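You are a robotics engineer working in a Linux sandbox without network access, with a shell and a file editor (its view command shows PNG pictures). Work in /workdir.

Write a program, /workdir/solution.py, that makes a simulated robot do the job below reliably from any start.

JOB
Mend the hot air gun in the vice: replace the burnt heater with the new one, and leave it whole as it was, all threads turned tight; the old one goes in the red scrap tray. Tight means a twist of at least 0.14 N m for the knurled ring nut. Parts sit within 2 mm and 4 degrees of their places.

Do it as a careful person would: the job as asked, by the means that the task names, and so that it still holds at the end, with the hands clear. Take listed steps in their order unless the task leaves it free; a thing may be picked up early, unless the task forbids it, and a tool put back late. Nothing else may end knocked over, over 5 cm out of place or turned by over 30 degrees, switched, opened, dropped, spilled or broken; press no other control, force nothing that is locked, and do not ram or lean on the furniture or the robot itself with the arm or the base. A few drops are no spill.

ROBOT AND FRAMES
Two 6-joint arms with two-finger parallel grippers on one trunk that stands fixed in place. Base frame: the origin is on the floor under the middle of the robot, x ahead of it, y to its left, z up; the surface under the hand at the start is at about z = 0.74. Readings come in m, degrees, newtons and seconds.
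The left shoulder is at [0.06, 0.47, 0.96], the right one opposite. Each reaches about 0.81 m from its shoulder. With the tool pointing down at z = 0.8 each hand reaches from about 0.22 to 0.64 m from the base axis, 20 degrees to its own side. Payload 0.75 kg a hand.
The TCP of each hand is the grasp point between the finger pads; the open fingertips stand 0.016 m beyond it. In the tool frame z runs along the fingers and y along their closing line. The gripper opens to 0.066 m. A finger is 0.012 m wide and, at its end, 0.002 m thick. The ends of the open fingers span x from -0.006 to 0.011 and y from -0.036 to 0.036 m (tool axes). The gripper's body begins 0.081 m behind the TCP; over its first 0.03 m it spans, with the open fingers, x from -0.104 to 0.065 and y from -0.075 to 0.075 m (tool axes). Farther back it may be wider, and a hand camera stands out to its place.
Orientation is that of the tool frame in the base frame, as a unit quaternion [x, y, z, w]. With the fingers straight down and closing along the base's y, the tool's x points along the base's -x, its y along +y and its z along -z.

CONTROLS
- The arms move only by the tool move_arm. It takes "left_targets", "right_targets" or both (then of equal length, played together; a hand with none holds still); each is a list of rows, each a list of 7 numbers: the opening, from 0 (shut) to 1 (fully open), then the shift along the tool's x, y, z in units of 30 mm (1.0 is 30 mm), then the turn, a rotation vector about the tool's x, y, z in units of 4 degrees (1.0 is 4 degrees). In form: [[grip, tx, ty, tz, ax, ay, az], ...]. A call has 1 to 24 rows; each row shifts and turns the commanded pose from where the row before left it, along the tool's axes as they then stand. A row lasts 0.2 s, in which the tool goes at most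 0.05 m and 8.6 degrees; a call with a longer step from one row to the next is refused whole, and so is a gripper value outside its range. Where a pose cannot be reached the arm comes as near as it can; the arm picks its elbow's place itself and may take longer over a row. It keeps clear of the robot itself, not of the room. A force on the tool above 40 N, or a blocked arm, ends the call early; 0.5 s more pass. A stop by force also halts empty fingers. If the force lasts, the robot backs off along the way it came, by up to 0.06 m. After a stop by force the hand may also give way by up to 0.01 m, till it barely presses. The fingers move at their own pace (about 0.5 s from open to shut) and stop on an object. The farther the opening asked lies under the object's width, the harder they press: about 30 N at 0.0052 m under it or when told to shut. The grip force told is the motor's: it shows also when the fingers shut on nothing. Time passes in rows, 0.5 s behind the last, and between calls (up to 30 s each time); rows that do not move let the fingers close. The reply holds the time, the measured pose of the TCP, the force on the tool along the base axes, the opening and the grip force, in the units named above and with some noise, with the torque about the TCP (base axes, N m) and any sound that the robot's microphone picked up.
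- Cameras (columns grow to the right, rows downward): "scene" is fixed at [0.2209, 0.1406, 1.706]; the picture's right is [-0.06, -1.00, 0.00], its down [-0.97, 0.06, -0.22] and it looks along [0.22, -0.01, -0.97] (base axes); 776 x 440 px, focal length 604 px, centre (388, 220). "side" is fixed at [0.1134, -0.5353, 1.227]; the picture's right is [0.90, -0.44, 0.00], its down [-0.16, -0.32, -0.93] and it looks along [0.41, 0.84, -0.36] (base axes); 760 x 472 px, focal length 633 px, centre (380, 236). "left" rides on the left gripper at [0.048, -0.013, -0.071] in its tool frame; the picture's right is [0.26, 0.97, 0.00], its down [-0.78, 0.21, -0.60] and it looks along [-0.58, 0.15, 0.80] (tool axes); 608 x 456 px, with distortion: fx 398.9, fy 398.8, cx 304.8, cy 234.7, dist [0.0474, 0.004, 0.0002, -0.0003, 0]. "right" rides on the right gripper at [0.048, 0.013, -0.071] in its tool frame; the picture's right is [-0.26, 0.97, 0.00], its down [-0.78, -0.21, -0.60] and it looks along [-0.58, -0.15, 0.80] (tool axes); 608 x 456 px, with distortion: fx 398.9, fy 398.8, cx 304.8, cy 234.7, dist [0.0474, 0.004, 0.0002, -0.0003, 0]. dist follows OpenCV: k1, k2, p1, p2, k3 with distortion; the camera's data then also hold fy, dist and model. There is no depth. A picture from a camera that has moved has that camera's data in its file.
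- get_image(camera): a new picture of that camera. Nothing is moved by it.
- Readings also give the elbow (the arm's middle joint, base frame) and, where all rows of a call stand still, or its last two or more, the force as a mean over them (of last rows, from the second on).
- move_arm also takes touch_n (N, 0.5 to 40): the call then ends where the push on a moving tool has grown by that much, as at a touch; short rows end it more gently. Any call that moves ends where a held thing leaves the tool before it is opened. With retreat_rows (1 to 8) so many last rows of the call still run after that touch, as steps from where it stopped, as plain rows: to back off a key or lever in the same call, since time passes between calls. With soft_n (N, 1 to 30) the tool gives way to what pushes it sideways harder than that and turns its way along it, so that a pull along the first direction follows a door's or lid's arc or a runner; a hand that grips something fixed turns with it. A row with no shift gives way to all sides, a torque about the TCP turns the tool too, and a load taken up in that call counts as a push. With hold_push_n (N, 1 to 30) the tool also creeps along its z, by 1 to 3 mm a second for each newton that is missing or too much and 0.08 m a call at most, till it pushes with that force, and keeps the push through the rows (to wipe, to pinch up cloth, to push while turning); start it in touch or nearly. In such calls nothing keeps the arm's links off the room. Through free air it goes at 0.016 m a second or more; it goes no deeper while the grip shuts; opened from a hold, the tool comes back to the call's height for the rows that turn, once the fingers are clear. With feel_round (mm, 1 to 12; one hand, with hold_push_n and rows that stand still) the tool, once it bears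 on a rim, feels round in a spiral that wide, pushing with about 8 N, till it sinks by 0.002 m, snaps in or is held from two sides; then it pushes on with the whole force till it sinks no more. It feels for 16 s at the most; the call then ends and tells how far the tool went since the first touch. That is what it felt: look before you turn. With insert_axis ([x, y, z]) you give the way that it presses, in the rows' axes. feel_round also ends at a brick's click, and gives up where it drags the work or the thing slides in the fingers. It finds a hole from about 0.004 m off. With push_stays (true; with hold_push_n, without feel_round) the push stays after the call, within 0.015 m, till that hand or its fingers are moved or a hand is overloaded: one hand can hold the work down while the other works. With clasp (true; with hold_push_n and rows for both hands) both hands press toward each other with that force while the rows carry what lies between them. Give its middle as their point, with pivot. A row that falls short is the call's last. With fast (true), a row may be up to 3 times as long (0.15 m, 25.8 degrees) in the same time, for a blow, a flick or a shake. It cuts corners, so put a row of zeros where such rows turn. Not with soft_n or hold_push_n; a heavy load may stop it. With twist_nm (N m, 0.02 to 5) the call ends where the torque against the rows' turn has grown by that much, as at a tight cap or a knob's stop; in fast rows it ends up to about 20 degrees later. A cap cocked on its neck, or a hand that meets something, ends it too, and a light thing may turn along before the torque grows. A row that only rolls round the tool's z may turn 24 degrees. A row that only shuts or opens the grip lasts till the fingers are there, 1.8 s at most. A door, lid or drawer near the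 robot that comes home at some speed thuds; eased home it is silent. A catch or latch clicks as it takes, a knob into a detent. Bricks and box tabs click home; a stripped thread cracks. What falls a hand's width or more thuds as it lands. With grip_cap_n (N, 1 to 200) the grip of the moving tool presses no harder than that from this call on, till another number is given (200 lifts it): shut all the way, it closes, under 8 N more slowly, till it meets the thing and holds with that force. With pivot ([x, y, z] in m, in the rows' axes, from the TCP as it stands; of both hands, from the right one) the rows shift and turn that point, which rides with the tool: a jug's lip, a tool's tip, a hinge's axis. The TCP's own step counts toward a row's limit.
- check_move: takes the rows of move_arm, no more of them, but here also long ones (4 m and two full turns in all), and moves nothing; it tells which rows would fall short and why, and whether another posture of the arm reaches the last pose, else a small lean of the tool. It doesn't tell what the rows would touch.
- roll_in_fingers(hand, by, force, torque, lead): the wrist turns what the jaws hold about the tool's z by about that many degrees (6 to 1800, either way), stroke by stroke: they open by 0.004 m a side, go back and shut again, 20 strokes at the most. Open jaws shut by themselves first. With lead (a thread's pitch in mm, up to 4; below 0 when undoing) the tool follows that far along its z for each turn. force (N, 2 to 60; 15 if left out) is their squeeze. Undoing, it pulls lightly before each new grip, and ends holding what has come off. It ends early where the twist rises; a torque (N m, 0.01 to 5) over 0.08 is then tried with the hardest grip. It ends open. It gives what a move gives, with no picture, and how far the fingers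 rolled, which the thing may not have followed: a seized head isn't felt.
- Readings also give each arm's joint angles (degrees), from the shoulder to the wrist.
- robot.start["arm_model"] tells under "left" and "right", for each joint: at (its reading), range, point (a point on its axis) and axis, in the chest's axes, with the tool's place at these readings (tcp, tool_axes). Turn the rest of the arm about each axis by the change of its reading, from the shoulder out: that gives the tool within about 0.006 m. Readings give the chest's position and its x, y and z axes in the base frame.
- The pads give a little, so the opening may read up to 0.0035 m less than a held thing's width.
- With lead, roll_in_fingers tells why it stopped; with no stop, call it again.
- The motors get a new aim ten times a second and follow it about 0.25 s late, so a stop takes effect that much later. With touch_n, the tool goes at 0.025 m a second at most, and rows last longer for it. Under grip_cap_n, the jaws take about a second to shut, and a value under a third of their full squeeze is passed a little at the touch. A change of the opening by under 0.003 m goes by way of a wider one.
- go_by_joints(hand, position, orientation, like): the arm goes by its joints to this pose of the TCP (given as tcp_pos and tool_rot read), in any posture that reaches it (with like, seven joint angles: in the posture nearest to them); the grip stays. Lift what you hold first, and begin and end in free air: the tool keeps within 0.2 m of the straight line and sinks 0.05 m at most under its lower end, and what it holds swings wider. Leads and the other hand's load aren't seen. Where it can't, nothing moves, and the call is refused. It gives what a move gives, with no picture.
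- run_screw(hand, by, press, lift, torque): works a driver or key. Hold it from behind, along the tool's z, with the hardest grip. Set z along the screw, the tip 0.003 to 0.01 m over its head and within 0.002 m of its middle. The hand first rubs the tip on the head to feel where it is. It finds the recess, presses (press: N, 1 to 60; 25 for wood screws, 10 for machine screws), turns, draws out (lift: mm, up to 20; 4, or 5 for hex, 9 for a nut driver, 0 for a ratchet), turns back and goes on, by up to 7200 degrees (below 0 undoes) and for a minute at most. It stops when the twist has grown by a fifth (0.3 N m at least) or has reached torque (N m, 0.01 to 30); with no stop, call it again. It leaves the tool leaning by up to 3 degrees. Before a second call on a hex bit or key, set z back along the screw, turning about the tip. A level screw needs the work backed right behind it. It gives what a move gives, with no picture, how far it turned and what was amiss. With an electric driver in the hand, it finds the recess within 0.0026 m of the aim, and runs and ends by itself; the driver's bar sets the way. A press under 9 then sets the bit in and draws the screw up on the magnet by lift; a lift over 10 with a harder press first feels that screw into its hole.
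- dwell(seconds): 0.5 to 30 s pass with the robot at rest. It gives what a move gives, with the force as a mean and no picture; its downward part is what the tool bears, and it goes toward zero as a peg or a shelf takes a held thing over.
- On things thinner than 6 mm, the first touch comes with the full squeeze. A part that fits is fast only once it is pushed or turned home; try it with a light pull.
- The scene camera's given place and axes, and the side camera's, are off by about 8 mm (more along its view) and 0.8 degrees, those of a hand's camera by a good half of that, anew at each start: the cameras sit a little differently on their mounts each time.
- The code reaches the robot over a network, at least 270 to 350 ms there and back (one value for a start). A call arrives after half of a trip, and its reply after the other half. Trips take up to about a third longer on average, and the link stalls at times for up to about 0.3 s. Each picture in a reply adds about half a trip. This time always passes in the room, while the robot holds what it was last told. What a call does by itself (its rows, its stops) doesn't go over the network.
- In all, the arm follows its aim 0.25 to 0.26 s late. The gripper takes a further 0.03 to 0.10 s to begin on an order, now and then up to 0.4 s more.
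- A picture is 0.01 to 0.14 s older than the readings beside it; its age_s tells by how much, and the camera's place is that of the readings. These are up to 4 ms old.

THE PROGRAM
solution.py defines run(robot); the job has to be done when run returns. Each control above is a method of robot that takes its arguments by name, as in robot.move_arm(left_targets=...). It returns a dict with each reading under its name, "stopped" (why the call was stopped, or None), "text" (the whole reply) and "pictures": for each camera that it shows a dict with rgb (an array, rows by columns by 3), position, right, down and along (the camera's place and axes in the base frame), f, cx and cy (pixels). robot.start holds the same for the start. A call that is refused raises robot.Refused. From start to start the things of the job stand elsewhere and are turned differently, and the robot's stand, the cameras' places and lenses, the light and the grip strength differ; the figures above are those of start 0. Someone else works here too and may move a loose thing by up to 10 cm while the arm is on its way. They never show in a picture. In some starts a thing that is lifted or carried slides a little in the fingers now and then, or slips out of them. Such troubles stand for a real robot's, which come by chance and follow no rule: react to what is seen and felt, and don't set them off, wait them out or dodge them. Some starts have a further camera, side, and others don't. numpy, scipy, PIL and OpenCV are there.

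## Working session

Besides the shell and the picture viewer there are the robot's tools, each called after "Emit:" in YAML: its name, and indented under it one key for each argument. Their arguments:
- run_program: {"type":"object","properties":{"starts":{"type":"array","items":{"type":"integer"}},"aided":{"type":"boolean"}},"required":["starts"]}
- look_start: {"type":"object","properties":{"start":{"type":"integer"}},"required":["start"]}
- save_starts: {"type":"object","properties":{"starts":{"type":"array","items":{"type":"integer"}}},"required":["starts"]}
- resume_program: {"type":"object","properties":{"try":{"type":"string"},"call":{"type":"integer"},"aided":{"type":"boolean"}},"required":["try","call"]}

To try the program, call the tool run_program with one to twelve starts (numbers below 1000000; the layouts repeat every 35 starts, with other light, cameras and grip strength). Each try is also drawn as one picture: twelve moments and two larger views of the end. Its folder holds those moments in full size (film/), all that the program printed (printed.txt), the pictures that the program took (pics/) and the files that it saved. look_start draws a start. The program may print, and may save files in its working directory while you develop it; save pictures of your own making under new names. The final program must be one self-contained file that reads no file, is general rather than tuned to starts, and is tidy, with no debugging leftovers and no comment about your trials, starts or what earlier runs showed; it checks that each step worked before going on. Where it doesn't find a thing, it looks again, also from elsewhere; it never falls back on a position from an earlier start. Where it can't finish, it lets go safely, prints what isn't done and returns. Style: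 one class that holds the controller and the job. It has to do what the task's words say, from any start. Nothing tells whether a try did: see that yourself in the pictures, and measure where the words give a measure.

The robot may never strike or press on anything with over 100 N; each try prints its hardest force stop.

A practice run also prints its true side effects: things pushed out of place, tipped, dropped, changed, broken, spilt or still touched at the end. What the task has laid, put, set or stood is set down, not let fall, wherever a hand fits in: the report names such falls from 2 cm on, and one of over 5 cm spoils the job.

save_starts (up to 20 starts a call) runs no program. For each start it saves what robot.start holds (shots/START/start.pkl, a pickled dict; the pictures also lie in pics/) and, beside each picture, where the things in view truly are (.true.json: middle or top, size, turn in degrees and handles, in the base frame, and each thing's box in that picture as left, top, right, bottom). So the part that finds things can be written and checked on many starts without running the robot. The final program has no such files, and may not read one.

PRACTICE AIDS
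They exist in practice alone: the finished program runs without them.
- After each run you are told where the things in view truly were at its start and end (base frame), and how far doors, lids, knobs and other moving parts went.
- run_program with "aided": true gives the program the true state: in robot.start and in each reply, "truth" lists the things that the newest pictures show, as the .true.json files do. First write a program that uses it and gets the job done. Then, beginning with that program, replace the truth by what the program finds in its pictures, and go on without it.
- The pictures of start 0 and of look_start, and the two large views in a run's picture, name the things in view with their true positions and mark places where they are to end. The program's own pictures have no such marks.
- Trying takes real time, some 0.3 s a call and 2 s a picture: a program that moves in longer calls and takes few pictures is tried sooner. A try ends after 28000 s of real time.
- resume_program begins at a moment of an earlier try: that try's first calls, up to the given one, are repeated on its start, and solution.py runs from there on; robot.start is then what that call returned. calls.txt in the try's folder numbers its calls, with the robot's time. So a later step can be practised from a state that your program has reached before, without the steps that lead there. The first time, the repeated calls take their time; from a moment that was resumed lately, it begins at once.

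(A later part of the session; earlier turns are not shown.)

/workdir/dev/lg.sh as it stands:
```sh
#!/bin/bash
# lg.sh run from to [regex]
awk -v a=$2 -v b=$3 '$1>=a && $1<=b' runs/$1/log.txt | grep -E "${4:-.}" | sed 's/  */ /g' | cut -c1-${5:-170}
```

Emit:
run_program:
  starts: [227,4000,4001,4002,4003,4004,4005,4006,4008,4009]

```text
start 227: the program ran to its end; ended at 644 s after 276 calls; force stops 0; side effects: none; picture: runs/042_start227/film.png
truly, at the start (base frame, m): steel heater tube middle [0.455, 0.105, 0.891], turned -90.0 degrees; new heater middle [0.56, -0.063, 0.782], turned -77.0 degrees; knurled ring nut middle [0.455, 0.105, 0.85], turned -90.0 degrees; scrap top [0.465, 0.275, 0.744], turned -87.0 degrees; earpiece middle [0.373, -0.163, 0.754], turned -95.0 degrees; wide camera middle [0.433, -0.163, 0.755], turned -98.0 degrees; main camera middle [0.373, -0.225, 0.755], turned -84.0 degrees; main board middle [0.433, -0.221, 0.754], turned -87.0 degrees; main board cover middle [0.505, -0.195, 0.752], turned -93.0 degrees; small parts board middle [0.445, -0.225, 0.746], turned -90.0 degrees; heater stand middle [0.56, -0.063, 0.753], turned -77.0 degrees; front camera middle [0.373, -0.283, 0.754], turned -86.0 degrees; copper shield can middle [0.433, -0.283, 0.752], turned -94.0 degrees; red scrap tray middle [0.465, 0.275, 0.754], turned -87.0 degrees; hot air gun leaflet middle [0.668, 0.216, 0.873], turned -93.0 degrees
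truly, at the end (base frame, m): steel heater tube middle [0.454, 0.105, 0.891], turned -89.0 degrees; new heater middle [0.455, 0.105, 0.871], turned -90.0 degrees; knurled ring nut middle [0.455, 0.105, 0.85], turned 96.0 degrees; burnt heater middle [0.46, 0.277, 0.753], turned -177.0 degrees; scrap top [0.464, 0.275, 0.744], turned -87.0 degrees; front camera middle [0.373, -0.283, 0.754], turned -86.0 degrees; main camera middle [0.373, -0.225, 0.755], turned -84.0 degrees; red scrap tray middle [0.464, 0.275, 0.754], turned -87.0 degrees; copper shield can middle [0.433, -0.283, 0.752], turned -94.0 degrees; main board middle [0.433, -0.221, 0.754], turned -87.0 degrees; earpiece middle [0.373, -0.163, 0.754], turned -95.0 degrees; empty phone frame middle [0.465, -0.45, 0.754], turned -90.0 degrees; small parts board middle [0.445, -0.225, 0.746], turned -90.0 degrees; vibration motor middle [0.505, -0.275, 0.754], turned -90.0 degrees; wide camera middle [0.433, -0.163, 0.755], turned -98.0 degrees; main board cover middle [0.505, -0.195, 0.752], turned -93.0 degrees
Done.

start 4000: the program ran to its end; ended at 587 s after 254 calls; force stops 0; side effects: none; picture: runs/042_start4000/film.png
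truly, at the start (base frame, m): steel heater tube middle [0.405, 0.105, 0.891], turned -90.0 degrees; new heater middle [0.324, -0.03, 0.782], turned -124.0 degrees; knurled ring nut middle [0.405, 0.105, 0.85], turned -90.0 degrees; scrap top [0.415, 0.275, 0.744], turned -87.0 degrees; heater stand middle [0.324, -0.03, 0.753], turned -124.0 degrees; earpiece middle [0.323, -0.163, 0.754], turned -95.0 degrees; wide camera middle [0.383, -0.163, 0.755], turned -98.0 degrees; main camera middle [0.323, -0.225, 0.755], turned -84.0 degrees; red scrap tray middle [0.415, 0.275, 0.754], turned -87.0 degrees; main board middle [0.383, -0.221, 0.754], turned -87.0 degrees; small parts board middle [0.395, -0.225, 0.746], turned -90.0 degrees; main board cover middle [0.455, -0.195, 0.752], turned -93.0 degrees; front camera middle [0.323, -0.283, 0.754], turned -86.0 degrees; copper shield can middle [0.383, -0.283, 0.752], turned -94.0 degrees; hot air gun leaflet middle [0.625, 0.136, 0.873], turned -94.0 degrees
truly, at the end (base frame, m): steel heater tube middle [0.405, 0.105, 0.891], turned -127.0 degrees; new heater middle [0.405, 0.105, 0.871], turned -89.0 degrees; knurled ring nut middle [0.405, 0.105, 0.85], turned 64.0 degrees; burnt heater middle [0.417, 0.28, 0.753], turned -179.0 degrees; scrap top [0.415, 0.275, 0.744], turned -87.0 degrees; front camera middle [0.323, -0.283, 0.754], turned -86.0 degrees; red scrap tray middle [0.415, 0.275, 0.754], turned -87.0 degrees; copper shield can middle [0.383, -0.283, 0.752], turned -94.0 degrees; main camera middle [0.323, -0.225, 0.755], turned -84.0 degrees; main board middle [0.383, -0.221, 0.754], turned -87.0 degrees; empty phone frame middle [0.415, -0.45, 0.754], turned -90.0 degrees; earpiece middle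 [0.323, -0.163, 0.754], turned -95.0 degrees; small parts board middle [0.395, -0.225, 0.746], turned -90.0 degrees; vibration motor middle [0.455, -0.275, 0.754], turned -90.0 degrees; wide camera middle [0.383, -0.163, 0.755], turned -98.0 degrees; main board cover middle [0.455, -0.195, 0.752], turned -93.0 degrees
Done.

start 4001: the program ran to its end; ended at 557 s after 250 calls; force stops 0; side effects: none; picture: runs/042_start4001/film.png
truly, at the start (base frame, m): steel heater tube middle [0.455, 0.105, 0.891], turned -90.0 degrees; new heater middle [0.498, -0.026, 0.782], turned -91.0 degrees; knurled ring nut middle [0.455, 0.105, 0.85], turned -90.0 degrees; scrap top [0.465, 0.275, 0.744], turned -87.0 degrees; earpiece middle [0.373, -0.163, 0.754], turned -95.0 degrees; wide camera middle [0.433, -0.163, 0.755], turned -98.0 degrees; main camera middle [0.373, -0.225, 0.755], turned -84.0 degrees; heater stand middle [0.498, -0.026, 0.753], turned -91.0 degrees; main board middle [0.433, -0.221, 0.754], turned -87.0 degrees; small parts board middle [0.445, -0.225, 0.746], turned -90.0 degrees; main board cover middle [0.505, -0.195, 0.752], turned -93.0 degrees; front camera middle [0.373, -0.283, 0.754], turned -86.0 degrees; red scrap tray middle [0.465, 0.275, 0.754], turned -87.0 degrees; copper shield can middle [0.433, -0.283, 0.752], turned -94.0 degrees
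truly, at the end (base frame, m): steel heater tube middle [0.455, 0.105, 0.891], turned -89.0 degrees; new heater middle [0.455, 0.105, 0.871], turned -92.0 degrees; knurled ring nut middle [0.455, 0.105, 0.85], turned 98.0 degrees; burnt heater middle [0.461, 0.278, 0.753], turned -177.0 degrees; scrap top [0.465, 0.275, 0.744], turned -87.0 degrees; front camera middle [0.373, -0.283, 0.754], turned -86.0 degrees; red scrap tray middle [0.465, 0.275, 0.754], turned -87.0 degrees; main camera middle [0.373, -0.225, 0.755], turned -84.0 degrees; copper shield can middle [0.433, -0.283, 0.752], turned -94.0 degrees; main board middle [0.433, -0.221, 0.754], turned -87.0 degrees; earpiece middle [0.373, -0.163, 0.754], turned -95.0 degrees; empty phone frame middle [0.465, -0.45, 0.754], turned -90.0 degrees; small parts board middle [0.445, -0.225, 0.746], turned -90.0 degrees; wide camera middle [0.433, -0.163, 0.755], turned -98.0 degrees; vibration motor middle [0.505, -0.275, 0.754], turned -90.0 degrees; main board cover middle [0.505, -0.195, 0.752], turned -93.0 degrees
Done.

start 4002: the program ran to its end; ended at 595 s after 246 calls; force stops 0; side effects: none; picture: runs/042_start4002/film.png
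truly, at the start (base frame, m): steel heater tube middle [0.405, 0.105, 0.891], turned -90.0 degrees; new heater middle [0.312, -0.032, 0.782], turned -124.0 degrees; knurled ring nut middle [0.405, 0.105, 0.85], turned -90.0 degrees; scrap top [0.415, 0.275, 0.744], turned -87.0 degrees; heater stand middle [0.312, -0.032, 0.753], turned -124.0 degrees; red scrap tray middle [0.415, 0.275, 0.754], turned -87.0 degrees; earpiece middle [0.323, -0.163, 0.754], turned -95.0 degrees; wide camera middle [0.383, -0.163, 0.755], turned -98.0 degrees; main camera middle [0.323, -0.225, 0.755], turned -84.0 degrees; main board middle [0.383, -0.221, 0.754], turned -87.0 degrees; small parts board middle [0.395, -0.225, 0.746], turned -90.0 degrees; main board cover middle [0.455, -0.195, 0.752], turned -93.0 degrees; front camera middle [0.323, -0.283, 0.754], turned -86.0 degrees; copper shield can middle [0.383, -0.283, 0.752], turned -94.0 degrees; hot air gun leaflet middle [0.653, 0.021, 0.873], turned -84.0 degrees
truly, at the end (base frame, m): steel heater tube middle [0.405, 0.105, 0.891], turned -125.0 degrees; new heater middle [0.405, 0.105, 0.871], turned -90.0 degrees; knurled ring nut middle [0.405, 0.105, 0.85], turned 67.0 degrees; burnt heater middle [0.411, 0.281, 0.753], turned -177.0 degrees; scrap top [0.415, 0.275, 0.744], turned -87.0 degrees; front camera middle [0.323, -0.283, 0.754], turned -86.0 degrees; red scrap tray middle [0.415, 0.275, 0.754], turned -87.0 degrees; main camera middle [0.323, -0.225, 0.755], turned -84.0 degrees; copper shield can middle [0.383, -0.283, 0.752], turned -94.0 degrees; main board middle [0.383, -0.221, 0.754], turned -87.0 degrees; empty phone frame middle [0.415, -0.45, 0.754], turned -90.0 degrees; earpiece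 middle [0.323, -0.163, 0.754], turned -95.0 degrees; small parts board middle [0.395, -0.225, 0.746], turned -90.0 degrees; vibration motor middle [0.455, -0.275, 0.754], turned -90.0 degrees; wide camera middle [0.383, -0.163, 0.755], turned -98.0 degrees; main board cover middle [0.455, -0.195, 0.752], turned -93.0 degrees
Done.

start 4003: the program ran to its end; ended at 533 s after 243 calls; force stops 0; side effects: none; picture: runs/042_start4003/film.png
truly, at the start (base frame, m): steel heater tube middle [0.455, 0.105, 0.891], turned -90.0 degrees; new heater middle [0.448, -0.049, 0.782], turned -85.0 degrees; knurled ring nut middle [0.455, 0.105, 0.85], turned -90.0 degrees; scrap top [0.465, 0.275, 0.744], turned -87.0 degrees; earpiece middle [0.373, -0.163, 0.754], turned -95.0 degrees; wide camera middle [0.433, -0.163, 0.755], turned -98.0 degrees; main camera middle [0.373, -0.225, 0.755], turned -84.0 degrees; heater stand middle [0.448, -0.049, 0.753], turned -85.0 degrees; main board middle [0.433, -0.221, 0.754], turned -87.0 degrees; small parts board middle [0.445, -0.225, 0.746], turned -90.0 degrees; front camera middle [0.373, -0.283, 0.754], turned -86.0 degrees; main board cover middle [0.505, -0.195, 0.752], turned -93.0 degrees; red scrap tray middle [0.465, 0.275, 0.754], turned -87.0 degrees; copper shield can middle [0.433, -0.283, 0.752], turned -94.0 degrees; vibration motor middle [0.505, -0.275, 0.754], turned -90.0 degrees; hot air gun leaflet middle [0.715, 0.003, 0.873], turned -85.0 degrees
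truly, at the end (base frame, m): steel heater tube middle [0.455, 0.104, 0.891], turned -89.0 degrees; new heater middle [0.455, 0.105, 0.871], turned -92.0 degrees; knurled ring nut middle [0.455, 0.105, 0.85], turned 84.0 degrees; burnt heater middle [0.459, 0.279, 0.753], turned -177.0 degrees; scrap top [0.465, 0.275, 0.744], turned -87.0 degrees; front camera middle [0.373, -0.283, 0.754], turned -86.0 degrees; main camera middle [0.373, -0.225, 0.755], turned -84.0 degrees; red scrap tray middle [0.465, 0.275, 0.754], turned -87.0 degrees; copper shield can middle [0.433, -0.283, 0.752], turned -94.0 degrees; main board middle [0.433, -0.221, 0.754], turned -87.0 degrees; earpiece middle [0.373, -0.163, 0.754], turned -95.0 degrees; empty phone frame middle [0.465, -0.45, 0.754], turned -90.0 degrees; small parts board middle [0.445, -0.225, 0.746], turned -90.0 degrees; vibration motor middle [0.505, -0.275, 0.754], turned -90.0 degrees; wide camera middle [0.433, -0.163, 0.755], turned -98.0 degrees; main board cover middle [0.505, -0.195, 0.752], turned -93.0 degrees
Done.

start 4004: the program ran to its end; ended at 559 s after 253 calls; force stops 0; side effects: none; picture: runs/042_start4004/film.png
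truly, at the start (base frame, m): steel heater tube middle [0.505, 0.105, 0.891], turned -90.0 degrees; new heater middle [0.477, -0.049, 0.782], turned -89.0 degrees; knurled ring nut middle [0.505, 0.105, 0.85], turned -90.0 degrees; scrap top [0.515, 0.275, 0.744], turned -87.0 degrees; earpiece middle [0.423, -0.163, 0.754], turned -95.0 degrees; main camera middle [0.423, -0.225, 0.755], turned -84.0 degrees; wide camera middle [0.483, -0.163, 0.755], turned -98.0 degrees; heater stand middle [0.477, -0.049, 0.753], turned -89.0 degrees; main board middle [0.483, -0.221, 0.754], turned -87.0 degrees; front camera middle [0.423, -0.283, 0.754], turned -86.0 degrees; small parts board middle [0.495, -0.225, 0.746], turned -90.0 degrees; main board cover middle [0.555, -0.195, 0.752], turned -93.0 degrees; vibration motor middle [0.555, -0.275, 0.754], turned -90.0 degrees
truly, at the end (base frame, m): steel heater tube middle [0.505, 0.105, 0.891], turned -88.0 degrees; new heater middle [0.505, 0.105, 0.871], turned -91.0 degrees; knurled ring nut middle [0.505, 0.105, 0.85], turned 103.0 degrees; burnt heater middle [0.508, 0.281, 0.753], turned -176.0 degrees; scrap top [0.515, 0.275, 0.744], turned -87.0 degrees; front camera middle [0.423, -0.283, 0.754], turned -86.0 degrees; main camera middle [0.423, -0.225, 0.755], turned -84.0 degrees; red scrap tray middle [0.515, 0.275, 0.754], turned -87.0 degrees; copper shield can middle [0.483, -0.283, 0.752], turned -94.0 degrees; earpiece middle [0.423, -0.163, 0.754], turned -95.0 degrees; main board middle [0.483, -0.221, 0.754], turned -87.0 degrees; empty phone frame middle [0.515, -0.45, 0.754], turned -90.0 degrees; small parts board middle [0.495, -0.225, 0.746], turned -90.0 degrees; wide camera middle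 [0.483, -0.163, 0.755], turned -98.0 degrees; vibration motor middle [0.555, -0.275, 0.754], turned -90.0 degrees; main board cover middle [0.555, -0.195, 0.752], turned -93.0 degrees
Done.

start 4005: the program ran to its end; ended at 565 s after 247 calls; force stops 0; side effects: none; picture: runs/042_start4005/film.png
truly, at the start (base frame, m): steel heater tube middle [0.455, 0.105, 0.891], turned -90.0 degrees; new heater middle [0.438, -0.047, 0.782], turned -58.0 degrees; knurled ring nut middle [0.455, 0.105, 0.85], turned -90.0 degrees; scrap top [0.465, 0.275, 0.744], turned -87.0 degrees; heater stand middle [0.438, -0.047, 0.753], turned -58.0 degrees; earpiece middle [0.373, -0.163, 0.754], turned -95.0 degrees; wide camera middle [0.433, -0.163, 0.755], turned -98.0 degrees; main camera middle [0.373, -0.225, 0.755], turned -84.0 degrees; main board middle [0.433, -0.221, 0.754], turned -87.0 degrees; main board cover middle [0.505, -0.195, 0.752], turned -93.0 degrees; red scrap tray middle [0.465, 0.275, 0.754], turned -87.0 degrees; small parts board middle [0.445, -0.225, 0.746], turned -90.0 degrees; front camera middle [0.373, -0.283, 0.754], turned -86.0 degrees; copper shield can middle [0.433, -0.283, 0.752], turned -94.0 degrees; vibration motor middle [0.505, -0.275, 0.754], turned -90.0 degrees; hot air gun leaflet middle [0.725, 0.063, 0.873], turned -109.0 degrees
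truly, at the end (base frame, m): steel heater tube middle [0.455, 0.104, 0.891], turned -88.0 degrees; new heater middle [0.455, 0.105, 0.871], turned -87.0 degrees; knurled ring nut middle [0.455, 0.105, 0.85], turned 100.0 degrees; burnt heater middle [0.461, 0.279, 0.753], turned -178.0 degrees; scrap top [0.465, 0.275, 0.744], turned -87.0 degrees; front camera middle [0.373, -0.283, 0.754], turned -86.0 degrees; red scrap tray middle [0.465, 0.275, 0.754], turned -87.0 degrees; main camera middle [0.373, -0.225, 0.755], turned -84.0 degrees; copper shield can middle [0.433, -0.283, 0.752], turned -94.0 degrees; main board middle [0.433, -0.221, 0.754], turned -87.0 degrees; earpiece middle [0.373, -0.163, 0.754], turned -95.0 degrees; empty phone frame middle [0.465, -0.45, 0.754], turned -90.0 degrees; small parts board middle [0.445, -0.225, 0.746], turned -90.0 degrees; vibration motor middle [0.505, -0.275, 0.754], turned -90.0 degrees; main board cover middle [0.505, -0.195, 0.752], turned -93.0 degrees
Done.

start 4006: the program ran to its end; ended at 579 s after 248 calls; force stops 0; side effects: none; picture: runs/042_start4006/film.png
truly, at the start (base frame, m): steel heater tube middle [0.455, 0.105, 0.891], turned -90.0 degrees; new heater middle [0.357, -0.054, 0.782], turned -122.0 degrees; knurled ring nut middle [0.455, 0.105, 0.85], turned -90.0 degrees; scrap top [0.465, 0.275, 0.744], turned -87.0 degrees; heater stand middle [0.357, -0.054, 0.753], turned -122.0 degrees; earpiece middle [0.373, -0.163, 0.754], turned -95.0 degrees; wide camera middle [0.433, -0.163, 0.755], turned -98.0 degrees; main camera middle [0.373, -0.225, 0.755], turned -84.0 degrees; main board middle [0.433, -0.221, 0.754], turned -87.0 degrees; main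 board cover middle [0.505, -0.195, 0.752], turned -93.0 degrees; small parts board middle [0.445, -0.225, 0.746], turned -90.0 degrees; front camera middle [0.373, -0.283, 0.754], turned -86.0 degrees; copper shield can middle [0.433, -0.283, 0.752], turned -94.0 degrees; red scrap tray middle [0.465, 0.275, 0.754], turned -87.0 degrees
truly, at the end (base frame, m): steel heater tube middle [0.455, 0.104, 0.891], turned -110.0 degrees; new heater middle [0.455, 0.105, 0.871], turned -89.0 degrees; knurled ring nut middle [0.455, 0.105, 0.85], turned 81.0 degrees; burnt heater middle [0.461, 0.28, 0.753], turned -177.0 degrees; scrap top [0.465, 0.275, 0.744], turned -87.0 degrees; front camera middle [0.373, -0.283, 0.754], turned -86.0 degrees; red scrap tray middle [0.465, 0.275, 0.754], turned -87.0 degrees; main camera middle [0.373, -0.225, 0.755], turned -84.0 degrees; copper shield can middle [0.433, -0.283, 0.752], turned -94.0 degrees; main board middle [0.433, -0.221, 0.754], turned -87.0 degrees; earpiece middle [0.373, -0.163, 0.754], turned -95.0 degrees; empty phone frame middle [0.465, -0.45, 0.754], turned -90.0 degrees; small parts board middle [0.445, -0.225, 0.746], turned -90.0 degrees; vibration motor middle [0.505, -0.275, 0.754], turned -90.0 degrees; wide camera middle [0.433, -0.163, 0.755], turned -98.0 degrees; main board cover middle [0.505, -0.195, 0.752], turned -93.0 degrees
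Done.

start 4008: the program ran to its end; ended at 604 s after 269 calls; force stops 0; side effects: none; picture: runs/042_start4008/film.png
truly, at the start (base frame, m): steel heater tube middle [0.405, 0.155, 0.891], turned -90.0 degrees; new heater middle [0.357, 0.038, 0.782], turned -79.0 degrees; knurled ring nut middle [0.405, 0.155, 0.85], turned -90.0 degrees; scrap top [0.415, 0.325, 0.744], turned -87.0 degrees; earpiece middle [0.323, -0.113, 0.754], turned -95.0 degrees; heater stand middle [0.357, 0.038, 0.753], turned -79.0 degrees; wide camera middle [0.383, -0.113, 0.755], turned -98.0 degrees; main camera middle [0.323, -0.175, 0.755], turned -84.0 degrees; red scrap tray middle [0.415, 0.325, 0.754], turned -87.0 degrees; main board middle [0.383, -0.171, 0.754], turned -87.0 degrees; small parts board middle [0.395, -0.175, 0.746], turned -90.0 degrees; main board cover middle [0.455, -0.145, 0.752], turned -93.0 degrees; front camera middle [0.323, -0.233, 0.754], turned -86.0 degrees; copper shield can middle [0.383, -0.233, 0.752], turned -94.0 degrees; vibration motor middle [0.455, -0.225, 0.754], turned -90.0 degrees; hot air gun leaflet middle [0.627, 0.158, 0.873], turned -94.0 degrees
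truly, at the end (base frame, m): steel heater tube middle [0.405, 0.155, 0.891], turned -89.0 degrees; new heater middle [0.405, 0.155, 0.871], turned -90.0 degrees; knurled ring nut middle [0.405, 0.155, 0.85], turned 100.0 degrees; burnt heater middle [0.411, 0.326, 0.753], turned -178.0 degrees; scrap top [0.415, 0.325, 0.744], turned -87.0 degrees; red scrap tray middle [0.415, 0.325, 0.754], turned -87.0 degrees; front camera middle [0.323, -0.233, 0.754], turned -86.0 degrees; empty phone frame middle [0.415, -0.4, 0.754], turned -90.0 degrees; copper shield can middle [0.383, -0.233, 0.752], turned -94.0 degrees; main camera middle [0.323, -0.175, 0.755], turned -84.0 degrees; main board middle [0.383, -0.171, 0.754], turned -87.0 degrees; small parts board middle [0.395, -0.175, 0.746], turned -90.0 degrees; wide camera middle [0.383, -0.113, 0.755], turned -98.0 degrees; main board cover middle [0.455, -0.145, 0.752], turned -93.0 degrees; battery parts board middle [0.395, -0.625, 0.746], turned -90.0 degrees; heater stand middle [0.356, 0.038, 0.753], turned -80.0 degrees
Done.

start 4009: the program ran to its end; ended at 524 s after 238 calls; force stops 0; side effects: none; picture: runs/042_start4009/film.png
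truly, at the start (base frame, m): steel heater tube middle [0.405, 0.105, 0.891], turned -90.0 degrees; new heater middle [0.33, 0.0, 0.782], turned -122.0 degrees; knurled ring nut middle [0.405, 0.105, 0.85], turned -90.0 degrees; scrap top [0.415, 0.275, 0.744], turned -87.0 degrees; heater stand middle [0.33, 0.0, 0.753], turned -122.0 degrees; earpiece middle [0.323, -0.163, 0.754], turned -95.0 degrees; wide camera middle [0.383, -0.163, 0.755], turned -98.0 degrees; main camera middle [0.323, -0.225, 0.755], turned -84.0 degrees; main board middle [0.383, -0.221, 0.754], turned -87.0 degrees; red scrap tray middle [0.415, 0.275, 0.754], turned -87.0 degrees; small parts board middle [0.395, -0.225, 0.746], turned -90.0 degrees; main board cover middle [0.455, -0.195, 0.752], turned -93.0 degrees; front camera middle [0.323, -0.283, 0.754], turned -86.0 degrees; copper shield can middle [0.383, -0.283, 0.752], turned -94.0 degrees
truly, at the end (base frame, m): steel heater tube middle [0.405, 0.105, 0.891], turned -88.0 degrees; new heater middle [0.405, 0.105, 0.871], turned -90.0 degrees; knurled ring nut middle [0.405, 0.105, 0.85], turned 105.0 degrees; burnt heater middle [0.413, 0.278, 0.753], turned -178.0 degrees; scrap top [0.415, 0.275, 0.744], turned -87.0 degrees; front camera middle [0.323, -0.283, 0.754], turned -86.0 degrees; red scrap tray middle [0.415, 0.275, 0.754], turned -87.0 degrees; copper shield can middle [0.383, -0.283, 0.752], turned -94.0 degrees; main camera middle [0.323, -0.225, 0.755], turned -84.0 degrees; empty phone frame middle [0.415, -0.45, 0.754], turned -90.0 degrees; main board middle [0.383, -0.221, 0.754], turned -87.0 degrees; small parts board middle [0.395, -0.225, 0.746], turned -90.0 degrees; earpiece middle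 [0.323, -0.163, 0.754], turned -95.0 degrees; vibration motor middle [0.455, -0.275, 0.754], turned -90.0 degrees; wide camera middle [0.383, -0.163, 0.755], turned -98.0 degrees; main board cover middle [0.455, -0.195, 0.752], turned -93.0 degrees
Done.
```

```bash
cd /workdir; cat dev/dig.py | head -40; python3 dev/dig.py 042 | cut -c1-330
```

```text
import sys,glob,re,numpy as np
for d in sorted(glob.glob(f'/workdir/runs/{sys.argv[1]}*'),key=lambda s:int(s.split('start')[1])):
    L=open(d+'/log.txt').read().split('\n')
    st=[(l.split()[2],float(l.split()[4])) for l in L if '=====' in l]
    dur=' '.join(f"{a[0][:5]}{b[1]-a[1]:.0f}" for a,b in zip(st,st[1:]))
    tq=[float(re.search(r'tq (\S+)',l)[1]) for l in L if ' tq ' in l]
    fails=[l.split()[0] for l in L if 'FAIL' in l]; wide=[l.split()[0]+re.search(r' (\w+):',l)[1][:3] for l in L if 'WIDE' in l]
    snd=[l.split()[0]+':'+l.split('heard: ')[1][:14].strip("']") for l in L if 'heard' in l]
    other=[re.sub('left hand out of reach, approached as far as the arm can: ','',l)[:90] for l in L if '!!' in l and 'heard' not in l and 'torque grew' not in l]
    fz=max([float(re.search(r'F \[\S+ \S+ (\S+)\]',l)[1]) for l in L if 'nudge' in l] or [0])
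    print(d.split('/')[-1][4:],dur,'| tq',max(tq or [0]),'fz',fz,'| FAIL',fails[:6],'WIDE',wide[:6],snd,other,[l for l in L if 'TROUBLE' in l])
start227 surve75 undo_78 park_36 scrap54 fit_n124 fit_n23 refit114 tight134 | tq 0.4 fz 4.2 | FAIL ['16', '113'] WIDE ['142new', '144new', '213tub'] ['56:pop', '158:snap'] [] []
start4000 surve41 undo_77 park_44 scrap53 fit_n93 refit160 tight112 | tq 0.62 fz 14.1 | FAIL [] WIDE ['145tub', '177tub', '196tub', '198tub'] ['77:pop', '128:snap'] [] []
start4001 surve47 undo_75 park_40 scrap49 fit_n86 refit125 tight128 | tq 0.4 fz 3.8 | FAIL [] WIDE ['187tub'] ['80:pop', '128:snap'] [] []
start4002 surve40 undo_79 park_42 scrap57 fit_n98 refit152 tight120 | tq 0.45 fz 9.6 | FAIL [] WIDE ['171tub', '186tub', '188tub'] ['77:pop', '123:snap'] [] []
start4003 surve46 undo_77 park_36 scrap54 fit_n72 refit122 tight120 | tq 0.42 fz 3.4 | FAIL [] WIDE [] ['82:pop', '125:snap'] [] []
start4004 surve44 undo_70 park_38 scrap48 fit_n75 fit_n26 refit149 tight101 | tq 0.48 fz 3.5 | FAIL [] WIDE ['195tub', '204tub'] ['75:pop', '134:snap'] [] []
start4005 surve47 undo_75 park_40 scrap54 fit_n100 refit122 tight120 | tq 0.57 fz 5.0 | FAIL [] WIDE ['86tra', '185tub'] ['53:pop', '133:snap'] [] []
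start4006 surve38 undo_84 park_48 scrap52 fit_n85 refit150 tight115 | tq 0.46 fz 8.4 | FAIL [] WIDE [] ['82:pop', '132:snap'] [] []
start4008 surve44 undo_80 park_37 scrap49 fit_n93 refit161 tight133 | tq 0.41 fz 3.6 | FAIL [] WIDE ['203tub'] ['79:pop', '132:snap'] [] []
start4009 surve37 undo_71 park_34 scrap50 fit_n77 refit145 tight104 | tq 0.5 fz 3.4 | FAIL [] WIDE ['187tub'] ['49:pop', '73:snap', '74:pop', '122:snap'] [] []
```

```bash
cd /workdir; sed -n 30,200p src/81_nut.py; cat src/70_move.py
```

```text
        self.confirm("vice")
        self.go(moved(self.nut_pose(), 0.008 * UP), pace=0.01)
        self.confirm("vice")
        self.go(self.nut_pose(), pace=0.005)

    def unwind(self, wrist):
        """Opens and rolls the hand around the nut."""
        self.set_gap(0.054)
        if self.off_centre() > 4 * MM:
            self.go(self.nut_pose(self.wrist()), 2 * MM, pace=0.005)
        self.roll(wrist - self.wrist())

    def pinch_nut(self, wrist, force):
        self.unwind(wrist)
        self.see(self.picture(), *self.family("vice"))
        self.go(self.nut_pose(wrist), 1.5 * MM, pace=0.005)
        self.set_gap(0, grip_cap_n=force)
        if not 0.031 < self.gap() < 0.038:
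            raise RuntimeError("the fingers did not close on the ring nut")

    def advance_nut(self, degrees):
        nut = self.things["nut"]
        nut.pose[2, 3] = np.clip(nut.pose[2, 3] + PITCH * degrees / 360, NUT_SEAT, NUT_FREE)
        self.loosen("nut", (0, 0, 0.4), 0)
        self.undone = max(min(self.undone, THREAD) + degrees, 0)

    def comes_up(self):
        """Pulls lightly, notes whether the hand rose, and goes back."""
        start, q = self.where("hand"), self.q
        self.drive(self.need_posture(moved(start, 0.009 * UP)), pace=0.002)
        rise = self.where("hand")[2, 3] - start[2, 3]
        self.drive(q, pace=0.002)
        return rise > 0.004

    def undo_nut(self):
        """Long strokes for the length of the thread, then short and gentle ones until the nut can be lifted."""
        self.reach_nut()
        self.thread = "stuck"
        for _ in range(10):
            self.pinch_nut(-160, 25 if self.undone else 200)
            if self.undone < THREAD:
                self.roll(320)
            else:
                self.roll(120, pace=6, twist_nm=0.2)
            self.advance_nut(self.wrist() + 160)
            if self.undone >= THREAD and self.comes_up():
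                self.thread = "free"
                self.unwind(0)
                return
        raise RuntimeError("the ring nut did not come off its thread")

    def screw_down(self):
        """One stroke of tightening, in small steps wherever the nut resists. Tells whether it got tight."""
        easy, hard = 4, 0.0
        while self.wrist() > -150:
            if easy >= 4:
                easy *= self.roll(max(-160 - self.wrist(), -180), pace=8, twist_nm=0.1)
                continue
            size = 3 if easy else 1.5
            self.roll(-size, pace=2, rest=3)
            twist = self.state["left_wrist_torque"][2]
            easy = easy + 1 if twist < 0.11 else 0
            hard += size * (twist > 0.2)
            if twist > TIGHT or hard > 45 or hard > 8 and self.off_centre() > 4 * MM:
                return True
        return False

    def tighten_nut(self):
        self.reach_nut()
        for _ in range(8):
            self.pinch_nut(160, 8 if self.thread == "free" else 200)
            self.thread = "started"
            tight = self.screw_down()
            self.advance_nut(self.wrist() - 160)
            if tight:
                break
        self.unwind(0)
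        self.loosen("nut", (0, 0, 1.5), 0)
        self.confirm("vice")
        self.back_off()
        self.confirm("vice")
        if not tight or self.things["nut"].pose[2, 3] > NUT_SEAT + 1.8 * MM:
            self.thread = "stuck"
            raise RuntimeError("the ring nut did not draw down tight")
        self.thread = "tight"
    # ------------------------------------------------------------ moving

    def reading(self, side="left"):
        return pose(self.state[f"{side}_tcp_pos"], Rotation.from_quat(self.state[f"{side}_tool_rot"]).as_matrix())

    def joints(self, side="left", T=None):
        arm = self.arms[side]
        coarse = np.radians(self.state[f"{side}_joint angles"])[arm.used]
        fine = backward(arm, self.reading(side) if T is None else T, coarse)
        return coarse if fine is None else fine

    def gap(self):
        return self.state["left_finger_gap"]

    def gripped(self):
        """Whether the fingers are as far apart as the held thing is thick."""
        return self.gap() > WIDTH[self.held] - 0.005

    def listen(self, reply):
        """The heater snaps as it goes home and pops as it comes loose."""
        for line in reply["text"].splitlines():
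            for sound in re.findall("snap|pop", line) if line.startswith("heard") else ():
                self.snapped = sound == "snap" and self.scrapped

    def solve(self, target, side="left"):
        """Joint angles for a pose with the elbow up and the wrist bent down, or None."""
        arm = self.arms[side]
        outward = bearing(target[:3, 3] - arm.points[0])
        q = backward(arm, target, np.radians([-outward, 25, 80, 0, 70, heading_of(target) - outward]))
        return None if q is None else np.r_[q[:5], wrap(q[5], 2 * np.pi)]

    def posture(self, T, bend=5):
        """Joint readings at which the hand truly is at T, with the wrist bent so much and the elbow twice that."""
        q, limits = self.solve(T @ inv(self.things["hand"].pose)), self.arms["left"].limits
        if q is None:
            return None
        q = q - self.offsets
        inside = (q > limits[:, 0] + bend / 8 * DEG) & (q < limits[:, 1] - bend / 8 * DEG)
        return q if inside.all() and min(q[2] / 2, q[4]) > bend * DEG else None

    def need_posture(self, T):
        q = self.posture(T)
        if q is None:
            raise RuntimeError("a pose is out of reach")
        return q

    def lead(self, q, way):
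        """How far the aim must run ahead of each joint to drag it that way (-1 to 1) against friction."""
        arm = self.arms["left"]
        back, ahead = FRICTION.copy()
        back[1] *= np.linalg.norm((forward(arm, q)[0][:3, 3] - arm.points[0])[:2])
        return way * np.where(way < 0, back, ahead)

    def send(self, aims, side, **options):
        """One call through these aims. Returns those that it has left out because the arm fell short."""
        opening = self.opening if side == "left" else 1.0
        changes = [unstep(inv(a) @ b) for a, b in zip(aims, aims[1:])]
        rows = [[opening, *(change / ROW).tolist()] for change in changes]
        self.state = self.robot.move_arm(**{f"{side}_targets": rows}, **options)
        self.q, self.aims[side] = self.joints(), self.reading(side) if self.state["stopped"] else aims[-1]
        self.listen(self.state)
        short = re.search(r"out of reach.*?row (\d+)(?:.*?short by ([\d.]+) m and ([\d.]+))?", self.state["text"])
        if self.state["stopped"] or not short:
            return []
        row, metres, degrees = int(short[1]), float(short[2] or 1), float(short[3] or 0)
        length = np.linalg.norm(changes[row - 1].reshape(2, 3), axis=1) @ [1, 0.1]
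        self.aims[side] = between(aims[row], aims[row - 1], min((metres + 0.1 * degrees * DEG) / (length + 1e-9), 1))
        return aims[row:]

    def play(self, path, side="left", **options):
        """Sends aims, one or more rows each. Returns False at a stop on twist; any other stop is an error."""
        for _ in range(8):
            aims, gap = in_rows(self.aims[side], path), self.gap()
            missed = self.send(aims[:25], side, **options)
            if stopped := self.state["stopped"]:
                if "twist_nm" in options and not re.search("force|blocked|left the tool", stopped):
                    return False
                raise RuntimeError(stopped)
            if self.held and self.gap() < gap - 0.004:
                raise RuntimeError(f"the {TITLES[self.held]} has slipped")
            path = [moved(T, 3 * MM * bool(missed) * self.inward(T)) for T in missed + aims[25:]]
            if not path:
                return True
        raise RuntimeError("the arm does not reach that far")

    def drive(self, last, pace=0.03, side="left"):
        """Moves along a straight line to these joint readings, by pace metres a row and slower at the end."""
        arm, first = self.arms[side], self.q if side == "left" else self.joints(side)
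        start, target = forward(arm, first)[0][:3, 3], forward(arm, last)[0]
        shift, line = target[:3, 3] - start, []
        for share in np.linspace(0, 1, 21):
            q = first + share * (last - first)
            straight = backward(arm, pose(start + share * shift, forward(arm, q)[0][:3, :3]), q)
            line.append(q if straight is None else straight)
        changes = np.diff(line, axis=0)
        lengths = np.maximum(np.linalg.norm(shift) / 20 / pace, abs(changes).max(1) / (7 * DEG)) + 1e-6
        left = np.cumsum(np.r_[0, 0.3, 0.6, np.ones(int(lengths.sum()))])
        marks = np.interp(lengths.sum() - left[left < lengths.sum()][::-1], np.r_[0, np.cumsum(lengths)], np.arange(21))
        path = []
        for mark in marks:
            i = min(int(mark), 19)
            q = line[i] + (mark - i) * changes[i]
            lead = self.lead(q, np.clip(20 * changes[i] / (0.15 * DEG), -1, 1)) if side == "left" else 0
            if not path:
                path.append(forward(arm, first + 0.8 * lead)[0])
            path.append(forward(arm, q + lead)[0])
        self.trim = np.zeros(3)
        self.play(path + path[-1:] * 2 + [target], side)
        if pace >= 0.01:
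            # Rows are relative, so their sum drifts; in free air the hand itself shows where the aim lies.
            rest, most = unstep(inv(self.aims[side]) @ self.reading(side)), np.repeat([3 * MM, 0.7 * DEG], 3)
            self.aims[side] = self.aims[side] @ step(0.3 * np.clip(rest, -most, most))

    def load(self):
        """How far the aim lies below the hand."""
        return forward(self.arms["left"], self.q)[0][2, 3] - self.aims["left"][2, 3]

    def loaded(self, q, depth):
        """An aim so far below the posture q that bears on shoulder and elbow alone and leaves the wrist straight."""
        arm, share = self.arms["left"], np.array([0, 1, 0.5 * (depth > 0), 0, 0, 0])
        return forward(arm, q - share * depth / (forward(arm, q)[1][2] @ share))[0]

    def nudge(self, T, sink=0.0, most=0.008):
        """Lets the hand creep sideways toward T, led too gently for its joints to break loose, and sink a bit."""
        arm, start = self.arms["left"], self.aims["left"]
        q, here = self.need_posture(T), forward(arm, self.q)[0][:3, 3]
        target = forward(arm, q)[0]
        off = (target[:3, 3] - here) * [1, 1, 0]
        self.trim = np.clip(self.trim + 0.2 * np.clip(off, -1.5 * MM, 1.5 * MM), -2 * MM, 2 * MM)
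        aim = moved(target, np.clip(2 * off, -CREEP, CREEP) + self.trim)
        aim[2, 3] = here[2] - max(sink, -2 * MM)
        near = backward(arm, aim, q)
        depth = np.clip(self.load() + sink, -0.025, most) - max(sink, -2 * MM)
        end = self.loaded(q if near is None else near, depth)
        self.play([between(start, end, min(k / 5, 1)) for k in range(1, 11)])

    def go(self, T, tolerance=None, pace=0.03):
        """Takes the hand to a true pose; with a tolerance, that closely from side to side."""
        for _ in range(6 if tolerance else 1):
            hand = self.where("hand")
            off = T[:3, 3] - hand[:3, 3]
            if not tolerance or np.linalg.norm(unstep(inv(hand) @ T) * np.repeat([1, 0.1], 3)) > 3.5 * MM:
                self.drive(self.need_posture(T), pace)
            elif np.linalg.norm(off * [1, 1, 0.4]) > tolerance:
                self.nudge(T, -0.7 * off[2])
            else:
                break

    def set_gap(self, metres, **options):
        self.opening = min(metres / 0.066, 1.0)
        self.play([self.aims["left"]], **options)
```

```bash
cd /workdir; dev/lg.sh 042_start227 108 160 "fol|press|TROUB|====|grip|!!|search" 175 | cut -c1-175 | awk 'NR<8 || NR>14'; echo; dev/lg.sh 042_start4004 115 136 "fol|press|TROUB|====|grip|!!|search" 175
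```

```text
108 grip 0.0164 24.4
110 fol OK 0.73/0.73 n367 s0 new:0.73 D[-0.4 0.2 -0.4 1.7 -3.2 -3.0] H[-32.9 0.1 -27.2]
113 fol OK 0.71/0.72 n368 s1 new:0.72 D[-0.4 0.2 -0.4 1.7 -3.2 -3.0] H[-32.9 0.1 -27.2]
113 fol FAIL 0.00 n0 s0 D[-0.4 0.2 -0.4 1.7 -3.2 -3.0] 
115 fol OK 0.72/0.72 n366 s0 new:0.73 D[-0.4 0.2 -0.4 1.7 -3.2 -3.0] H[-32.9 0.1 -27.2]
115 fol OK 0.55 n207 s0 vice:0.56 D[-0.5 0.2 -0.1 2.1 -3.4 -3.5] 
117 fol OK 0.73/0.73 n365 s0 new:0.74 D[-0.5 0.2 -0.1 2.1 -3.4 -3.5] H[-32.9 0.1 -27.2]
125 fol OK 0.70/0.70 n372 s0 new:0.71 D[-0.6 0.2 0.0 3.5 -3.1 -5.2] H[-33.0 0.1 -27.2]
125 fol OK 0.52 n211 s0 vice:0.54 D[-0.6 0.2 0.1 3.7 -3.2 -5.3] 
127 fol OK 0.73/0.73 n373 s0 new:0.74 D[-0.6 0.2 0.1 3.7 -3.2 -5.3] H[-33.0 0.1 -27.2]
127 fol OK 0.52 n210 s0 vice:0.53 D[-0.6 0.2 0.1 3.9 -3.2 -5.5] 
129 fol OK 0.73/0.73 n371 s0 new:0.73 D[-0.6 0.2 0.1 3.9 -3.2 -5.5] H[-32.9 0.1 -27.2]
129 fol OK 0.52 n211 s0 vice:0.53 D[-0.6 0.2 0.1 4.1 -3.2 -5.7] 
131 fol OK 0.72/0.73 n370 s0 new:0.73 D[-0.6 0.2 0.1 4.1 -3.2 -5.7] H[-32.9 0.1 -27.2]
131 fol OK 0.54 n212 s0 vice:0.55 D[-0.6 0.2 0.1 4.2 -3.3 -5.8] 
133 fol OK 0.70/0.71 n373 s0 new:0.71 D[-0.6 0.2 0.1 4.2 -3.3 -5.8] H[-32.9 0.1 -27.2]
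133 fol OK 0.53 n212 s0 vice:0.54 D[-0.6 0.2 0.1 4.3 -3.2 -5.9] 
134 fol OK 0.72/0.73 n358 s0 new:0.73 D[-0.6 0.2 0.1 4.3 -3.2 -5.9] H[-32.9 0.1 -27.2]
134 fol OK 0.54 n214 s0 vice:0.55 D[-0.6 0.2 0.1 4.4 -3.2 -6.0] 
136 fol OK 0.72/0.72 n355 s0 new:0.73 D[-0.6 0.2 0.1 4.4 -3.2 -6.0] H[-32.9 0.1 -27.2]
136 fol OK 0.54 n215 s0 vice:0.55 D[-0.6 0.2 0.1 4.4 -3.1 -6.1] 
138 fol OK 0.72/0.72 n355 s0 new:0.73 D[-0.6 0.2 0.1 4.4 -3.1 -6.1] H[-32.9 0.1 -27.2]
138 fol OK 0.52 n213 s0 vice:0.53 D[-0.6 0.2 0.1 4.5 -3.1 -6.1] 
140 fol OK 0.73/0.73 n354 s0 new:0.74 D[-0.6 0.2 0.1 4.5 -3.1 -6.1] H[-32.9 0.1 -27.2]
140 fol OK 0.53 n216 s1 vice:0.54 D[-0.6 0.2 0.1 4.4 -3.1 -6.2] 
142 fol OK 0.65/0.72/0.73/0.72/0.73/0.72/0.72 WIDE n353 s0 new:0.74 D[-0.6 0.2 0.1 4.4 -3.1 -6.2] H[-31.8 0.2 -28.4]
142 fol OK 0.52 n215 s0 vice:0.53 D[-0.6 0.2 0.1 4.4 -3.1 -6.3] 
144 fol OK 0.46/0.69/0.71/0.71/0.72/0.70/0.70 WIDE n410 s1 new:0.73 D[-0.6 0.2 0.1 4.4 -3.1 -6.2] H[-27.5 0.3 -32.2]
144 fol OK 0.53 n218 s0 vice:0.54 D[-0.6 0.2 0.1 4.5 -3.3 -6.3] 
147 press [(1, 3.2), (8, 7.7), (12, 2.1)] [-0.3 0.5 -2.1] False
149 fol OK 0.57 n599 s24 vice:0.51 new:0.69 D[-0.6 0.2 0.1 4.7 -3.4 -6.6] 
150 ===== fit_new t 366.4
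154 fol OK 0.72 n825 s9 vice:0.75 new:0.72 D[-0.5 0.2 -0.1 1.9 -3.4 -3.6] 
156 fol OK 0.71 n1046 s7 vice:0.73 new:0.72 D[-0.5 0.4 -0.4 1.8 -3.1 -3.6] 
158 !! None ['heard: snap']
158 grip 0.0162 25.2
160 fol OK 0.74 n1061 s3 vice:0.74 new:0.76 D[-0.5 0.4 -0.5 1.8 -3.0 -3.5] 

116 fol OK 0.71/0.72 n363 s0 new:0.72 D[-1.2 0.2 -0.7 2.6 2.4 -1.2] H[-22.4 -0.1 -42.5]
116 fol OK 0.64 n277 s0 vice:0.65 D[-1.2 0.3 -0.7 2.6 2.4 -1.1] 
118 fol OK 0.71/0.71 n362 s0 new:0.72 D[-1.2 0.3 -0.7 2.6 2.4 -1.1] H[-22.4 -0.1 -42.5]
118 fol OK 0.66 n289 s0 vice:0.67 D[-1.2 0.3 -0.7 2.6 2.4 -1.1] 
121 press [(3, 2.8), (8, 3.9), (12, 0.8)] [0.4 -0.1 -2.3] False
123 fol OK 0.71 n696 s1 vice:0.65 new:0.75 D[-1.2 0.3 -0.8 2.6 2.5 -1.0] 
124 ===== fit_new t 275.8
127 fol OK 0.73 n745 s1 vice:0.72 new:0.74 D[-1.4 0.3 -0.8 2.5 2.4 -0.8] 
129 fol OK 0.71 n948 s1 vice:0.73 new:0.70 D[-1.4 0.3 -0.9 2.5 2.5 -0.9] 
133 grip 0.0159 28.5
134 !! None ['heard: snap']
135 press [(0, 0.9), (8, 2.3)] [-0.2 -0.1 -2.2] True
```

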